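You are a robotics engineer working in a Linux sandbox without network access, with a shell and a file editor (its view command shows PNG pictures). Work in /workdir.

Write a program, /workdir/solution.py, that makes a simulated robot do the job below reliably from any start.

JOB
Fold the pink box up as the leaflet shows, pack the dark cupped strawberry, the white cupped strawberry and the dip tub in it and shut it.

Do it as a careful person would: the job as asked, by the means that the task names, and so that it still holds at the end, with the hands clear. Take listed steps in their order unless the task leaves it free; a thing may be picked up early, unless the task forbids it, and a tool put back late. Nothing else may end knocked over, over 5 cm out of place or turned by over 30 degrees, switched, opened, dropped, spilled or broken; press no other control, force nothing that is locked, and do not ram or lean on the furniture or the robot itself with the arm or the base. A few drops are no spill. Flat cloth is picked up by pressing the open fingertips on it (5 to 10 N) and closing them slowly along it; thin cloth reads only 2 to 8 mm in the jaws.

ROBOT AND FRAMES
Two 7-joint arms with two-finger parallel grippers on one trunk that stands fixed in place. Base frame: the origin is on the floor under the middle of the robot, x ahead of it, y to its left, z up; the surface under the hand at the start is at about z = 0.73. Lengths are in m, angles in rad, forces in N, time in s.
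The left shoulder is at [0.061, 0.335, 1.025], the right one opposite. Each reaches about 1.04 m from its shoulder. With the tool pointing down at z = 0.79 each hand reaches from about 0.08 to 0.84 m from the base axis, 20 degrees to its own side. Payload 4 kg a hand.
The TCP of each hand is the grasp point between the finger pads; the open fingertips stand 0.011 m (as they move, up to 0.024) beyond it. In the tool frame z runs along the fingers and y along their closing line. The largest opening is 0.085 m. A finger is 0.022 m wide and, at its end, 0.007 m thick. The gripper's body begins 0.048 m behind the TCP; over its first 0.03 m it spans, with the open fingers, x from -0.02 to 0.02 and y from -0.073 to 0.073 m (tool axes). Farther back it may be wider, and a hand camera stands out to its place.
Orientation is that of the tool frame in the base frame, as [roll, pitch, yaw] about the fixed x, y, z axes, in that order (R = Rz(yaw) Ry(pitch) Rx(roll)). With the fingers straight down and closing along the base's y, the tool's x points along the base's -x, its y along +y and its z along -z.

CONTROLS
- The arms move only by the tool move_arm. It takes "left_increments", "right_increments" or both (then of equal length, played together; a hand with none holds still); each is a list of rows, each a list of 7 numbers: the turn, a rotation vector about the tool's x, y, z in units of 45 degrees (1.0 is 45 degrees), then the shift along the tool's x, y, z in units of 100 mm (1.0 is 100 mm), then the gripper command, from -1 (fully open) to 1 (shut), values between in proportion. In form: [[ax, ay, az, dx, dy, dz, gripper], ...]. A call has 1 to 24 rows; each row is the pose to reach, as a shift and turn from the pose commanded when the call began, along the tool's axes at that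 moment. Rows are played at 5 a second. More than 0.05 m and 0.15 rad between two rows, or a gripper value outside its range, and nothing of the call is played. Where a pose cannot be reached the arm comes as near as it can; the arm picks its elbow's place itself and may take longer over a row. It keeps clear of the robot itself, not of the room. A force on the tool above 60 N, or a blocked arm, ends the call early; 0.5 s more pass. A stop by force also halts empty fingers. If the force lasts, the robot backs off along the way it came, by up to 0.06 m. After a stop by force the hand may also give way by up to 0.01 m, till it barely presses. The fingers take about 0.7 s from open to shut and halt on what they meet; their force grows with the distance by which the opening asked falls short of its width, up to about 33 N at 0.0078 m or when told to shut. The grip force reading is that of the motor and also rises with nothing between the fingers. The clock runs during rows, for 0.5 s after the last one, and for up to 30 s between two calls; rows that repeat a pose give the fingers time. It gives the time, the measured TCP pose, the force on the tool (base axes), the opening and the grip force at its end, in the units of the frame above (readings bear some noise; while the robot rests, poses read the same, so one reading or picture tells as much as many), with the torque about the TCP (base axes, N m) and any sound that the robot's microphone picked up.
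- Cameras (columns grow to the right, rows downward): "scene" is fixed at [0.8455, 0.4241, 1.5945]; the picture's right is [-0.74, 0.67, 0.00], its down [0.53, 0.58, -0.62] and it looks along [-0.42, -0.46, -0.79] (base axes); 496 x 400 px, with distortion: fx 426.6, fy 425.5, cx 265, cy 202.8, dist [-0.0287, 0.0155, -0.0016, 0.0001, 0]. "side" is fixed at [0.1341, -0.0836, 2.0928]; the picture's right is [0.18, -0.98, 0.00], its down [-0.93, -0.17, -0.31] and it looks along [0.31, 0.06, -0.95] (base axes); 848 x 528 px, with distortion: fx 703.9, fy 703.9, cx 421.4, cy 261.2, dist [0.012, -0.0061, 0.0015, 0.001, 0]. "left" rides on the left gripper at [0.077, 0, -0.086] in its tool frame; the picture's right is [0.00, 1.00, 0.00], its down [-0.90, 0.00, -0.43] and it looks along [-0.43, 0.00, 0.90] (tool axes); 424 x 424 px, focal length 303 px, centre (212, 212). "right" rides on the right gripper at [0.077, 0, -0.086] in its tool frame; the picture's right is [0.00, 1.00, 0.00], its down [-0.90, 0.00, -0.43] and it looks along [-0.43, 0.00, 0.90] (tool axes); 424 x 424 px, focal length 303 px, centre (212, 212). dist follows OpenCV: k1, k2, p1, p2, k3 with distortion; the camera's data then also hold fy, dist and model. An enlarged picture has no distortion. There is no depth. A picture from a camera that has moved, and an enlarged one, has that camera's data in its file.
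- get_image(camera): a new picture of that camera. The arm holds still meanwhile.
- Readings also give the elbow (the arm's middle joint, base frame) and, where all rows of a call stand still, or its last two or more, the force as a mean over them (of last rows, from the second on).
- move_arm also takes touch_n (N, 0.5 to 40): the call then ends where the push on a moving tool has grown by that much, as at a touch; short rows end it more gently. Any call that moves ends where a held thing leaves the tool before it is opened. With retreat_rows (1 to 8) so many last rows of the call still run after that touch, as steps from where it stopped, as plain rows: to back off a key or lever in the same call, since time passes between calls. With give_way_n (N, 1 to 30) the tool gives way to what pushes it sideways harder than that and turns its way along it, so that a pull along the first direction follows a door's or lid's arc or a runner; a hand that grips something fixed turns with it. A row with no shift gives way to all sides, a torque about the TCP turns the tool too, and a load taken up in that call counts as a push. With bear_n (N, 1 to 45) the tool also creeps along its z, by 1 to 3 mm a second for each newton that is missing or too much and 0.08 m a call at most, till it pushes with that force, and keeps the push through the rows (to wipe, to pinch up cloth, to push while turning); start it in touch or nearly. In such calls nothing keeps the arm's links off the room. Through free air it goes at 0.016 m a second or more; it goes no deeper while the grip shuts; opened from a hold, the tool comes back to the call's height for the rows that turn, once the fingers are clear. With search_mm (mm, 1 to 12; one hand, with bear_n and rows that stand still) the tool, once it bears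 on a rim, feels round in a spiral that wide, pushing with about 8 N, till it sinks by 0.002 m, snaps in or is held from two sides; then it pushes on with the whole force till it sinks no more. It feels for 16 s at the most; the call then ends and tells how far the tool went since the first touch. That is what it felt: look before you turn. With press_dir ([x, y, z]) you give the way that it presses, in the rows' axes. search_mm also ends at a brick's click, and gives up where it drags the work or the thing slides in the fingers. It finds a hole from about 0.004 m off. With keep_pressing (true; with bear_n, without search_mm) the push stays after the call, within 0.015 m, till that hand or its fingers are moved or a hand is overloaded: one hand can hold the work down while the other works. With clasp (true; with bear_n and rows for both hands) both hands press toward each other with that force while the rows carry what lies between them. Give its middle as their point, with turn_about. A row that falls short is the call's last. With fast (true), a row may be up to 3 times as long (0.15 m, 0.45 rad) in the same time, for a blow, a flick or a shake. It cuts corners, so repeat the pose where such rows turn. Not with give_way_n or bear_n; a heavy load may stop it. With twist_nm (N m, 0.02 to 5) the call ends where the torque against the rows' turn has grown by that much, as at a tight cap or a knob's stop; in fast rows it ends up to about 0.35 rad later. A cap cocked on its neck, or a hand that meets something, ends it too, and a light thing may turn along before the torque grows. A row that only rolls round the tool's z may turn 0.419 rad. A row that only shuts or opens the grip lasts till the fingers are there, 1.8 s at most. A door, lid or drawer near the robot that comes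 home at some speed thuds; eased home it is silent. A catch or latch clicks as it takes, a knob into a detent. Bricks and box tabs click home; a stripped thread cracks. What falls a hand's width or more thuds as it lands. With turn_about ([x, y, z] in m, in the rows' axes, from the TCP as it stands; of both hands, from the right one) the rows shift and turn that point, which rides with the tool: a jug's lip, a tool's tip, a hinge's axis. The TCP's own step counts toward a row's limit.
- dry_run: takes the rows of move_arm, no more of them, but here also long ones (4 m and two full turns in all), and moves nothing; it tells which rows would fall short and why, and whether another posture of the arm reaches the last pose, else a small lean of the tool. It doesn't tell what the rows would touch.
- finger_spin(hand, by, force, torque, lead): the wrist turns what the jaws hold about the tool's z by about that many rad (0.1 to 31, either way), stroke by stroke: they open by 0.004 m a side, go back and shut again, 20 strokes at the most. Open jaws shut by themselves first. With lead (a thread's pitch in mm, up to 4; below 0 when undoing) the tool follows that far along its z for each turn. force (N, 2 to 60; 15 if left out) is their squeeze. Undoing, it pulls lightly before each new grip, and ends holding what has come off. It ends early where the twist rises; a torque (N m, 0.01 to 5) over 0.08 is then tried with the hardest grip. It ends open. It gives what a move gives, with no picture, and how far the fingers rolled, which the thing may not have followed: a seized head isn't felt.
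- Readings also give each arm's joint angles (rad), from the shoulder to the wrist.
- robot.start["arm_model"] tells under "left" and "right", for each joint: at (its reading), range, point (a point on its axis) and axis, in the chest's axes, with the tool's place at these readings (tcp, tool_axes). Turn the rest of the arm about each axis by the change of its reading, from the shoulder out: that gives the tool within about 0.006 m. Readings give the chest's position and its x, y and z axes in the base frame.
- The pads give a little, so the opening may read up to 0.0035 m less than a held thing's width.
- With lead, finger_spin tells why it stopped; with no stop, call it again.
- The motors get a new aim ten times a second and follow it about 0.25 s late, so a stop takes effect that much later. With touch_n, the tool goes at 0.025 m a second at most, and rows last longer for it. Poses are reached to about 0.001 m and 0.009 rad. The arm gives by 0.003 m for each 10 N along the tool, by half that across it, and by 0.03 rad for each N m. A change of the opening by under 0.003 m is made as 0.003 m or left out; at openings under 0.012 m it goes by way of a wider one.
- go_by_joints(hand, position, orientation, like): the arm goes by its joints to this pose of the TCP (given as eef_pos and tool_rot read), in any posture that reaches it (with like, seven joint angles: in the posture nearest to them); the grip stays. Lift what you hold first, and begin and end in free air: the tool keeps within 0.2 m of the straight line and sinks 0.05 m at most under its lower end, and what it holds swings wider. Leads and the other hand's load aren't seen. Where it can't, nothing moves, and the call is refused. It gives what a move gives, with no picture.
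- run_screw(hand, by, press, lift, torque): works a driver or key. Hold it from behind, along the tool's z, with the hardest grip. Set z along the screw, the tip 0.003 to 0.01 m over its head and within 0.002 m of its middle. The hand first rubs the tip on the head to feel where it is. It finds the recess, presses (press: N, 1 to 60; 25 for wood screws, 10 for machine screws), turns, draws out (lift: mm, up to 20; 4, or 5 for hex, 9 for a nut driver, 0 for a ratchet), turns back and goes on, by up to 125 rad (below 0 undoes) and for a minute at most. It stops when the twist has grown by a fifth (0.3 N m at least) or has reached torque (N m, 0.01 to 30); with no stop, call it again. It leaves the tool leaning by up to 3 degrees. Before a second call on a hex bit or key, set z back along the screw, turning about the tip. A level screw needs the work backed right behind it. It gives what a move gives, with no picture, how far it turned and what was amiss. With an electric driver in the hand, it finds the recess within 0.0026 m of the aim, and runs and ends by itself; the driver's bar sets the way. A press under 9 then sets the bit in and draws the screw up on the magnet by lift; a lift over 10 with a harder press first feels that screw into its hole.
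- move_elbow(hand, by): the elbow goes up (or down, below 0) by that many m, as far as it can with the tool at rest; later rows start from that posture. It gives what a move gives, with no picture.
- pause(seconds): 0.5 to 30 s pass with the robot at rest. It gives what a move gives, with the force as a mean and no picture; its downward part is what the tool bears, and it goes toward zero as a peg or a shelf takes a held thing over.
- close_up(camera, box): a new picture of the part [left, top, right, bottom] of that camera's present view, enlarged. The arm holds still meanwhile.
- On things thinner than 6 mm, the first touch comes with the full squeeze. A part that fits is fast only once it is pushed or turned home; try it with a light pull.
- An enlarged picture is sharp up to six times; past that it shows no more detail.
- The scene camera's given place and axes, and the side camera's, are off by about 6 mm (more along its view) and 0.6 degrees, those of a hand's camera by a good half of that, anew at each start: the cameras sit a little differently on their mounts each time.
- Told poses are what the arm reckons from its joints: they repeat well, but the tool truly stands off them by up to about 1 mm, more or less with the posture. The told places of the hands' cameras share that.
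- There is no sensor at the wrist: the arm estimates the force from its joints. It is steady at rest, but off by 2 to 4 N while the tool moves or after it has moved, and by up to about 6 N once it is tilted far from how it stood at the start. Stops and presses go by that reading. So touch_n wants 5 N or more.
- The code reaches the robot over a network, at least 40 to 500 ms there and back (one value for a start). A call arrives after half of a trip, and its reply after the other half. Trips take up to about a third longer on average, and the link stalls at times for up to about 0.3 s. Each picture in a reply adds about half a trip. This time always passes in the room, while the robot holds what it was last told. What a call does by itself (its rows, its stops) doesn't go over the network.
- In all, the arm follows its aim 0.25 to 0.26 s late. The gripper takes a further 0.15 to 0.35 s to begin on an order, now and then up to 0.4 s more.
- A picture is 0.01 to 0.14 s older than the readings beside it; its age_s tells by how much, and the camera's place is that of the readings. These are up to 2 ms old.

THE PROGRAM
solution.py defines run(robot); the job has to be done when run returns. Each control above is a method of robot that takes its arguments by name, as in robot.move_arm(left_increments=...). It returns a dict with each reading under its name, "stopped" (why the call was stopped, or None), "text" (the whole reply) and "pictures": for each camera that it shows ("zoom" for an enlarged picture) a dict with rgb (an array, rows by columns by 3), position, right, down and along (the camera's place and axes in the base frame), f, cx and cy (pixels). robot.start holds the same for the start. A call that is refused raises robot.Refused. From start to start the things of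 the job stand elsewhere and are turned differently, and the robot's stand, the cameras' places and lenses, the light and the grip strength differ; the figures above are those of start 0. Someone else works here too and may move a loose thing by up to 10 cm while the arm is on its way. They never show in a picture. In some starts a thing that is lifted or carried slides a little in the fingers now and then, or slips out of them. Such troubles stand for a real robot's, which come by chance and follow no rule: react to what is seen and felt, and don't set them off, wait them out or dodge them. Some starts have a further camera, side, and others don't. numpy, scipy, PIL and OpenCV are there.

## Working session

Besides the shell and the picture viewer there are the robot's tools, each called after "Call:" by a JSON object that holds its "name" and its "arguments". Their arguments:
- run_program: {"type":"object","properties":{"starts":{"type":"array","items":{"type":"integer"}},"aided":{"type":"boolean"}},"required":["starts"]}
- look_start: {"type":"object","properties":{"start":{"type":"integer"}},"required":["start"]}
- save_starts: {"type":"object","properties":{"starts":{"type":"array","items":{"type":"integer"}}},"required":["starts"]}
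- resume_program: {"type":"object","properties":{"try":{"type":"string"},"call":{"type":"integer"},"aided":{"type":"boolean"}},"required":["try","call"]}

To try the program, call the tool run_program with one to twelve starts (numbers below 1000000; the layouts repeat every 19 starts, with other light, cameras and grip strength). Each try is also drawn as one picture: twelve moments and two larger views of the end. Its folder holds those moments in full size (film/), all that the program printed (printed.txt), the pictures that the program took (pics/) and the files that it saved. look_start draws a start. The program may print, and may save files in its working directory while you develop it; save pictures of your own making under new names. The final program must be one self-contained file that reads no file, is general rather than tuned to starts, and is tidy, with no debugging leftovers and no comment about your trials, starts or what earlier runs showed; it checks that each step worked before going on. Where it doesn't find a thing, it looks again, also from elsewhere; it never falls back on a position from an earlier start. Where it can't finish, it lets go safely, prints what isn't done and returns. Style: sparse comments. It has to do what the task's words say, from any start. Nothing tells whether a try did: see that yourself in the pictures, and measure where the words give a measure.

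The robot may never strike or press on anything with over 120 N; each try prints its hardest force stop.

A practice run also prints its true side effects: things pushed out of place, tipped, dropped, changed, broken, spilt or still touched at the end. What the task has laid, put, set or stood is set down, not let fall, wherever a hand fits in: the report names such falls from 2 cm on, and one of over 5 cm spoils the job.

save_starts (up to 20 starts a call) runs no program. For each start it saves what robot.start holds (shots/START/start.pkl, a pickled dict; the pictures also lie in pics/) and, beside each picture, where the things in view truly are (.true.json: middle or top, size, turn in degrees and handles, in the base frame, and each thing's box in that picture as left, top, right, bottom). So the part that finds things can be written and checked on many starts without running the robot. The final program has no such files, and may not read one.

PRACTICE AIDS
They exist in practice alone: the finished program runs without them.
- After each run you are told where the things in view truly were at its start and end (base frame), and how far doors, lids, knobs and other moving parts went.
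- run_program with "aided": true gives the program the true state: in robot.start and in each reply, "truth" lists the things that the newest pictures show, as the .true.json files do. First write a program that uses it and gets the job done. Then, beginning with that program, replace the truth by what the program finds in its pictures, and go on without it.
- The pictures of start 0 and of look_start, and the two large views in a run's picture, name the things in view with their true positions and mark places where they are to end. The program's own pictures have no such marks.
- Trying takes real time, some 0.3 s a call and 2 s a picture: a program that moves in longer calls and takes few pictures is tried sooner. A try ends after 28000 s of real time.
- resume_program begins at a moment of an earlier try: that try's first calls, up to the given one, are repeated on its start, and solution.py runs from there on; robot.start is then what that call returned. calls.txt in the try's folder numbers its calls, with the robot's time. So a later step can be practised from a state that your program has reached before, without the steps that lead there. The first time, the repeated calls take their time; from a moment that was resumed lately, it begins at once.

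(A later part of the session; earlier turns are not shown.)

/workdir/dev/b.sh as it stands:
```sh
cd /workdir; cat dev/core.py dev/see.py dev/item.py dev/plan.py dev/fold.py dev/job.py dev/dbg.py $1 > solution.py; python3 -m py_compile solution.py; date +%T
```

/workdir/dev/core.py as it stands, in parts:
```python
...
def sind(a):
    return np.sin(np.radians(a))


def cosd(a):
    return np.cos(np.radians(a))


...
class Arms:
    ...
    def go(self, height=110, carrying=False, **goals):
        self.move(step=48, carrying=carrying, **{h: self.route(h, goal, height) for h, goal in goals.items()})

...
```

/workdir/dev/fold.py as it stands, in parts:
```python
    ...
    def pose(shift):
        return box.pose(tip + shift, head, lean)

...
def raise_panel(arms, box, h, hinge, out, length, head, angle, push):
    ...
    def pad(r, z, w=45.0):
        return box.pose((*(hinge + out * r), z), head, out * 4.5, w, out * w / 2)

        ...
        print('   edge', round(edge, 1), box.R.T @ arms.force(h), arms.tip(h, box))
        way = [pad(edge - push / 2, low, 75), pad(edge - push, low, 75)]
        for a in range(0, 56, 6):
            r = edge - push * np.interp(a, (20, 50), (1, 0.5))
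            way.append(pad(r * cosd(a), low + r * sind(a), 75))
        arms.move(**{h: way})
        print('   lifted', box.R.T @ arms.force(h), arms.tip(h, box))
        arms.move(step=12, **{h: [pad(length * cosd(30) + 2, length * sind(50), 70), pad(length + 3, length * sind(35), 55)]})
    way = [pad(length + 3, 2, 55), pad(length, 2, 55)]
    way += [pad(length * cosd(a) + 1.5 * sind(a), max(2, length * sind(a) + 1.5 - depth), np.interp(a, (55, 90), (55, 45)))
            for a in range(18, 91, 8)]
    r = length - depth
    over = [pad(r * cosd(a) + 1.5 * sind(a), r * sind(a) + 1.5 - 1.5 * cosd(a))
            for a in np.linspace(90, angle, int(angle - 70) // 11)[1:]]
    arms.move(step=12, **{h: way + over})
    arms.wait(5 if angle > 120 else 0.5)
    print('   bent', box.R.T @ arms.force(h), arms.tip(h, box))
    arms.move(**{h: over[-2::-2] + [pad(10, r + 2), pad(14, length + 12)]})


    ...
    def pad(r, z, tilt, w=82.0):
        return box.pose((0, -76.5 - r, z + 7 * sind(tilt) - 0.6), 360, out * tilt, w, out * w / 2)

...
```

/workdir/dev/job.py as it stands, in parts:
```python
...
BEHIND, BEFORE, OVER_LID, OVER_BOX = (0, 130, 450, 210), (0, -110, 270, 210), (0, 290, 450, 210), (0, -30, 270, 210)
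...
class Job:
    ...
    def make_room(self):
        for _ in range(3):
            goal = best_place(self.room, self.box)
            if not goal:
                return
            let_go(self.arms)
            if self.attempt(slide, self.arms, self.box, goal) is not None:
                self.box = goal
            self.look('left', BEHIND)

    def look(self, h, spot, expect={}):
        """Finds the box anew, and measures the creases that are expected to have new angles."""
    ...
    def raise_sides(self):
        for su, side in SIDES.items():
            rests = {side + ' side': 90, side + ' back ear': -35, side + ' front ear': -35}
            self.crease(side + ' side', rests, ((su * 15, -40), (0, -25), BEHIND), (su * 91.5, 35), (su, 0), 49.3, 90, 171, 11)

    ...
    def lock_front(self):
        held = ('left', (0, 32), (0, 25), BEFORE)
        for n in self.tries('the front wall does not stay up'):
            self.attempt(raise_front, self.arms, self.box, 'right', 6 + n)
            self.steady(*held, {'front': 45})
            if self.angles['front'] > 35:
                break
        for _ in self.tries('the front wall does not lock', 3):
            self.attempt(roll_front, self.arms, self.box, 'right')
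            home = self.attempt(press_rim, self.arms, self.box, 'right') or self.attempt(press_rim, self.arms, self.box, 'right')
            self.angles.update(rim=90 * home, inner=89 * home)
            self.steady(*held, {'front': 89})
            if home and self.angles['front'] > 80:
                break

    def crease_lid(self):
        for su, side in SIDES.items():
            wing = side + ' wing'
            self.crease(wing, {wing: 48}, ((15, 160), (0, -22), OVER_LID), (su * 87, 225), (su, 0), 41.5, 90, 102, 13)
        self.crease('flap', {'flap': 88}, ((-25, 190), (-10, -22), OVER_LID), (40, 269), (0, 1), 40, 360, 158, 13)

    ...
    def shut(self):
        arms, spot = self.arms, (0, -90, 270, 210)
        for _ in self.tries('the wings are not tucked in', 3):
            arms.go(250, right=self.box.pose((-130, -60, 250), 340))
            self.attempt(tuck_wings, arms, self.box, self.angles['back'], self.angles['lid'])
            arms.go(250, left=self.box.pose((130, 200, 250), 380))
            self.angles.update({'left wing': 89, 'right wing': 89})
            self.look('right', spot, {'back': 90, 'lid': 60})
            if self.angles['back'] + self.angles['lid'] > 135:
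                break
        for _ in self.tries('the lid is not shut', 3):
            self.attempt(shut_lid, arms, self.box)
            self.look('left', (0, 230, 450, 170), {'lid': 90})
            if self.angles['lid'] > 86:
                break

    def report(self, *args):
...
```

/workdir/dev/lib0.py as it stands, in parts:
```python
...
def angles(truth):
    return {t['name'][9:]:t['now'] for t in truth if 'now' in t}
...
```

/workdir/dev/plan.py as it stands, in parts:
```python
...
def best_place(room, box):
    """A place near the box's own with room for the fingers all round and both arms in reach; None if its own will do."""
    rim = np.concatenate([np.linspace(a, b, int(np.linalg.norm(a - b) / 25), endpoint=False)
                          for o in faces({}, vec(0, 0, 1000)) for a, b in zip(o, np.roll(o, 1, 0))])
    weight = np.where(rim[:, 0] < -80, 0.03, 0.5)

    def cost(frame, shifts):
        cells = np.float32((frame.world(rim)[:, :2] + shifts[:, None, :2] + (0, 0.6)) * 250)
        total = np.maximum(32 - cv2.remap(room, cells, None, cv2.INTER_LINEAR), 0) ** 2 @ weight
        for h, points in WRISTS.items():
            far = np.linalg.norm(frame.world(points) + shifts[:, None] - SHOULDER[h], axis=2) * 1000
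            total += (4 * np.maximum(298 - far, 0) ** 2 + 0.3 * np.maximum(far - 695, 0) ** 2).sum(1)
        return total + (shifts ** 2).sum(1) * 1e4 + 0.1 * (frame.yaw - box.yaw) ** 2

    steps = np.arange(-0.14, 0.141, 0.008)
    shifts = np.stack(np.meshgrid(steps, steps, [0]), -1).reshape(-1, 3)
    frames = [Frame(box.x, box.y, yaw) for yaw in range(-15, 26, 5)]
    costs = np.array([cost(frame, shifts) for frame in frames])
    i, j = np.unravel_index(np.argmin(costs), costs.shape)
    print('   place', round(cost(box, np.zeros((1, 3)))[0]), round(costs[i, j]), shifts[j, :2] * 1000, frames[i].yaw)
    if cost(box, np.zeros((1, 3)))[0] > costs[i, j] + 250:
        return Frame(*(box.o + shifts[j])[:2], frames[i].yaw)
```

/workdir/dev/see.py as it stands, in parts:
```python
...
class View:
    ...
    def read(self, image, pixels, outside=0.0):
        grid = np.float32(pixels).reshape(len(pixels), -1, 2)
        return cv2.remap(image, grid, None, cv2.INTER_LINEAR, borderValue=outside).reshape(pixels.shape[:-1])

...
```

```bash
cd /workdir; for s in 3 13 5; do echo == $s; sed -E 's/  +/ /g; s/\[ /[/g' runs/056_start$s/log.txt | awk '/ls=9[0-9]\/9[0-9]$|ls=8[0-9]\/[89][0-9]$|edge 10|edge 9/{p=1} p' | grep -vE "pinch| hold |look 0.[6-9].  ?err [^=]*$" | cut -c1-140 | head -48; done
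```

```text
== 3
260 v23 look 0.81 err [-0.8 -1. 0.1] ls=92/92
 edge 101.4 [2.1 -5.3 2.3] [1.2 -136.9 2.7]
297 v24 look 0.81 err [-0.6 -1. -0.1] front=2/0 rim=0/5
 edge 101.2 [0. -4.1 2.8] [1.1 -136.7 2.5]
334 v25 look 0.81 err [-1. -1.5 -0. ] front=48/43 rim=0/8
 down [-0.8 1. 5. ] [1.7 -63.9 6.2]
 >> 362.4 heard: click, click
 rim [-7.7 -0.7 20.8] [1.2 -71.9 51.3]
368 v26 look 0.84 err [-1.3 -0.9 -0.2] front=89/89 rim=90/84 inner=89/95
373 v27 look 0.79 err [0.5 0.9 0. ] rim=90/84 inner=89/95
 trim right [1.6 -0.3 1.1]
386 v28 look 0.70 err [0.8 0.8 -0. ] rim=90/84 inner=89/95
 edge 40.8 [-3.5 0.4 0.9] [-90.3 224.2 2.1]
 lifted [-7.4 2.6 1.1] [-75.4 226.7 30. ]
 bent [0.3 1.6 0.2] [-60.5 224.1 33.8]
406 v29 look 0.72 err [0.7 0.8 -0. ] rim=90/84 inner=89/95 lw=19/17
 bent [-3.7 1.1 1.4] [-61. 224.7 34.3]
416 v30 look 0.70 err [0.9 0.8 0.1] rim=90/84 inner=89/95 lw=51/51
418 v31 look 0.68 err [0.8 0.8 0.1] rim=90/84 inner=89/95
 edge 39.7 [4.5 2.4 3.1] [89.2 225.4 3.4]
 lifted [9.1 4.2 2.6] [74.5 226.3 30.3]
 bent [0.8 1.1 0.5] [59.3 224.4 33.2]
437 v32 look 0.73 err [1.1 0.8 0.1] rim=90/84 inner=89/95 rw=19/16
 bent [4.9 3.6 0.8] [62.2 224.7 35. ]
448 v33 look 0.73 err [1.2 0.8 0. ] rim=90/84 inner=89/95 rw=48/49
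452 v34 look 0.68 err [0.6 0.9 -0.1] rim=90/84 inner=89/95
463 v35 look 0.65 err [1.4 0.8 0.2] inner=89/95
 edge 38.7 [-0.3 6.6 5.9] [40.1 270.2 3.7]
 lifted [1.5 11.1 3. ] [41.2 257.2 29.6]
 bent [0.1 2.3 3.9] [40.3 219.4 17.2]
492 v36 look 0.66 err [1.5 1.6 0.2] inner=89/95 flap=71/87
 bent [0.9 3.4 3.7] [40.3 220. 16.5]
512 v37 look 0.57 err [1.6 -0.1 0.2] inner=89/95 flap=92/91
517 v38 look 0.55 err [1. 0.4 0.2] rim=90/84 inner=89/95
530 v39 look 0.79 err [0.6 -0.4 -0. ] rim=90/84 inner=89/95
574 v40 look 0.73 err [0.8 -0.4 0.1] rim=90/85 inner=89/95 back=45/45 lid=16/nan
582 v41 look 0.89 err [-1.2 -1. -0.1] rim=90/85 inner=89/95
589 v43 item dark cupped strawberry err [0. 3.] 0 step 1.0
 >> 600.2 stopped in row 1 (right hand): the force on the tool changed by as much as was asked; the commanded pose now l
600 v43 set [50.7 13.6 9.7] 41.6 [-1.2 -0.1 3.2]
607 v44 look 0.75 err [-1.4 -1.3 -0.2] rim=90/85 inner=89/95
607 v44 packed [array([50., 11.])]
615 v46 item white cupped strawberry err [1. 2.] 0 step 1.0
627 v46 set [-49.1 13.1 8.5] 41.6 [0.8 -1.1 4.2]
634 v47 look 0.78 err [-1.3 -1.1 -0.1] rim=90/85 inner=89/95
634 v47 packed [array([50., 11.]), array([-49.1, 12. ])]
639 v49 item dip tub err [-1. 2.] 36 step 0.0
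650 v49 set [0.8 -12.8 13.1] 47.199999999999996 [0.3 -2.2 4.2]
== 13
285 v23 look 0.81 err [-0.8 1.6 0.2] ls=92/92
 edge 102.3 [0.8 -6.2 3.3] [0.5 -137.8 2.3]
325 v24 look 0.81 err [-0.6 2.4 -0. ] front=3/0 rim=0/8
 edge 102.5 [0.9 -5.2 5.1] [0.3 -138. 2.3]
366 v25 look 0.76 err [-0.8 2.6 -0. ] front=49/43 rim=0/11
 down [-0.4 3. 3. ] [0.4 -63.9 3.9]
 >> 400.6 heard: click, click
 rim [-5.6 -3. 30.7] [0.6 -70.5 50.6]
406 v26 look 0.84 err [-0.8 2.6 0.1] front=89/89
 edge 40.2 [-4.7 -1.6 2.7] [-89.7 225.4 3.2]
 lifted [-10.3 0.3 3.7] [-76.6 226.1 29.3]
 bent [-0.9 -2.3 1.6] [-59.9 225.2 33.3]
450 v29 look 0.90 err [-0.1 0.8 -0.1] lw=22/16
 bent [-2.7 -1.1 2.7] [-61.8 224.8 34.1]
462 v30 look 0.91 err [-0.5 0.7 -0. ] lw=51/51
 edge 40.3 [4.6 -0.3 -0.5] [89.8 226. 3.2]
 lifted [0.6 -1.2 -0.4] [69.3 225.3 29. ]
 bent [-0.4 -1.9 -0.8] [60.1 225.1 33.9]
487 v32 look 0.95 err [0. 0.8 0.1] rw=9/9
 edge 39.8 [4.2 -0.2 -0.3] [89.3 225.5 3.3]
 lifted [7.6 0.2 0.2] [72.6 226. 29.9]
 bent [3.6 -1.3 2.3] [62.6 225. 35.7]
509 v33 look 0.89 err [0.2 0.6 -0. ] rw=47/48
 edge 39.0 [-0. 2.7 4.3] [41.1 270.5 3.1]
 lifted [1.9 8.4 3. ] [41.6 258.3 30.1]
 bent [1.2 0.8 3.7] [41.1 220.4 18. ]
558 v36 look 0.72 err [0.7 -0.1 0.2] flap=92/87
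563 v37 look 0.52 err [0.4 0.3 0.2] flap=92/87
576 v38 look 0.69 err [-0.1 0.4 0.1] flap=92/87
626 v39 look 0.73 err [0.2 1.2 0.1] back=47/45 lid=15/nan flap=92/87
634 v40 look 0.77 err [-0.6 2. 0. ] flap=92/87
641 v42 item dark cupped strawberry err [2.2 0.1] 1 step 1.4
 >> 655.9 stopped in row 1 (right hand): the force on the tool changed by as much as was asked; the commanded pose now l
656 v42 set [50.1 15.3 9.7] 41.4 [-1.1 -0.3 1.3]
664 v43 look 0.74 err [-0.8 2.2 0. ] flap=92/87
664 v43 packed [array([51., 14.])]
672 v45 item white cupped strawberry err [-0. -0.] 3 step 1.0
686 v45 set [-49.4 14.6 8.9] 41.099999999999994 [0. 0.9 4.6]
694 v46 look 0.75 err [-0.9 2.2 -0. ] flap=92/87
694 v46 packed [array([52., 14.]), array([-50., 14.])]
716 v52 item dip tub err [1.8 -0.6] -46 step 1.0
 >> 729.2 stopped in row 1 (right hand): the force on the tool changed by as much as was asked; the commanded pose now l
729 v52 set [1.2 -11.3 13.9] 48.099999999999994 [0.1 -0.2 1.5]
737 v53 look 0.75 err [-0.7 2.5 0. ] flap=92/87
737 v53 packed [array([2., -11.])]
 tuck [6.2 0.1 -1.3] [80.2 183.9 135.2] [-5.5 1.3 2.9] [-81.1 184.1 140.6]
 tuck [5. 0.5 2.8] [88.2 46.8 137.7] [-2.4 0.7 0.3] [-87.7 46.5 137.3]
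 tuck [5. -1.5 2.3] [88.5 2.6 108. ] [-1.4 3.4 1.1] [-88.3 1.7 106.7]
== 5
269 v24 look 0.81 err [-0.7 -0. -0. ] ls=92/92
 edge 101.5 [1.1 -4.5 13.1] [1.7 -137. 7.6]
307 v25 look 0.81 err [-0.6 0.4 0.1] front=0/0
 edge 104.9 [-2.3 -9.8 21. ] [0.8 -140.4 11.7]
344 v26 look 0.81 err [-0.8 0.2 0.1] front=0/0
 edge 104.5 [-3.2 -9.5 22.5] [0.1 -140. 11.9]
381 v27 look 0.81 err [-0.5 0.6 0.1] front=0/0
 edge 102.5 [-0.7 -6.3 21. ] [1.5 -138. 12. ]
418 v28 look 0.81 err [-0.9 0.2 0. ] front=1/0
Stopped: the front wall does not stay up. Not done: lock the front wall, crease wings and flap, raise the lid, pack the box, shut the box.
```

```bash
cd /workdir; cat > dev/ed.py <<'E'
def sub(f,a,b):
    f='/workdir/dev/'+f; s=open(f).read(); assert s.count(a)==1,(f,a,s.count(a)); open(f,'w').write(s.replace(a,b))
E
python3 - <<'E'
exec(open('/workdir/dev/ed.py').read())
sub('fold.py','''    way = [pad(length + 3, 2, 55), pad(length, 2, 55)]
    way += [pad(length * cosd(a) + 1.5 * sind(a), max(2, length * sind(a) + 1.5 - depth), np.interp(a, (55, 90), (55, 45)))
            for a in range(18, 91, 8)]
''','''    way = [pad(length + 3, 2, 55), pad(length, 2, 55)]
    for a in range(26, 91, 8):
        overlap, w = np.interp(a, (26, 66), (20, depth)), np.interp(a, (55, 90), (55, 45))
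        way.append(pad(length * cosd(a) + 1.5 * sind(a), max(2, length * sind(a) + 1.5 - overlap), w))
''')
sub('job.py',"(su * 91.5, 35), (su, 0), 49.3, 90, 171, 11)","(su * 91.5, 35), (su, 0), 49.3, 90, 171, 12.5)")
sub('job.py',"(su * 87, 225), (su, 0), 41.5, 90, 102, 13)","(su * 87, 225), (su, 0), 41.5, 90, 102, 14)")
sub('job.py',"'right', 6 + n)","'right', 7.5 + n)")
sub('job.py',"((-25, 190), (-10, -22), OVER_LID), (40, 269)","((-25, 190), (-10, -22), (10, 285, 270, 210)), (40, 269)")
sub('job.py',"""        for _ in range(3):
            goal = best_place""","""        for _ in range(5):
            goal = best_place""")
sub('plan.py',"costs[i, j] + 250","costs[i, j] + 400")
sub('job.py','''            if self.angles['back'] + self.angles['lid'] > 135:
                break
''','''            if self.angles['back'] + self.angles['lid'] > 140:
                break
            arms.go(250, right=self.box.pose((-130, -160, 250), 340))
            self.look('left', (0, 300, 450, 270), {'back': 55, 'lid': 20, 'left wing': 55, 'right wing': 55})
''')
sub('job.py',"""            self.look('left', (0, 230, 450, 170), {'lid': 90})
            if self.angles['lid'] > 86:
                break
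""","""            self.look('left', (0, 230, 450, 170), {'lid': 90, 'left wing': 89, 'right wing': 89})
            if self.angles['lid'] > 86 and min(self.angles['left wing'], self.angles['right wing']) > 45:
                break
""")
E
cat > dev/lg.sh <<'E'
# condensed logs: sh dev/lg.sh RUN [width]
for d in /workdir/runs/$1*; do echo == $(basename $d); sed -E 's/  +/ /g; s/\[ /[/g; s/ rim=90\/[78].//; s/ inner=89\/[91]...?//' $d/log.txt | grep -vE "look 0.[6-9]. ?err [^=]*$| cal 0.[6-9]|hold \[| bent | pinch | down | slide | edge | lifted |as much as was asked| trim " | sed -E 's/ err \[[^]]*\]//' | cut -c1-${2:-110}; done
E
sh dev/b.sh
```

```text
03:43:48
```

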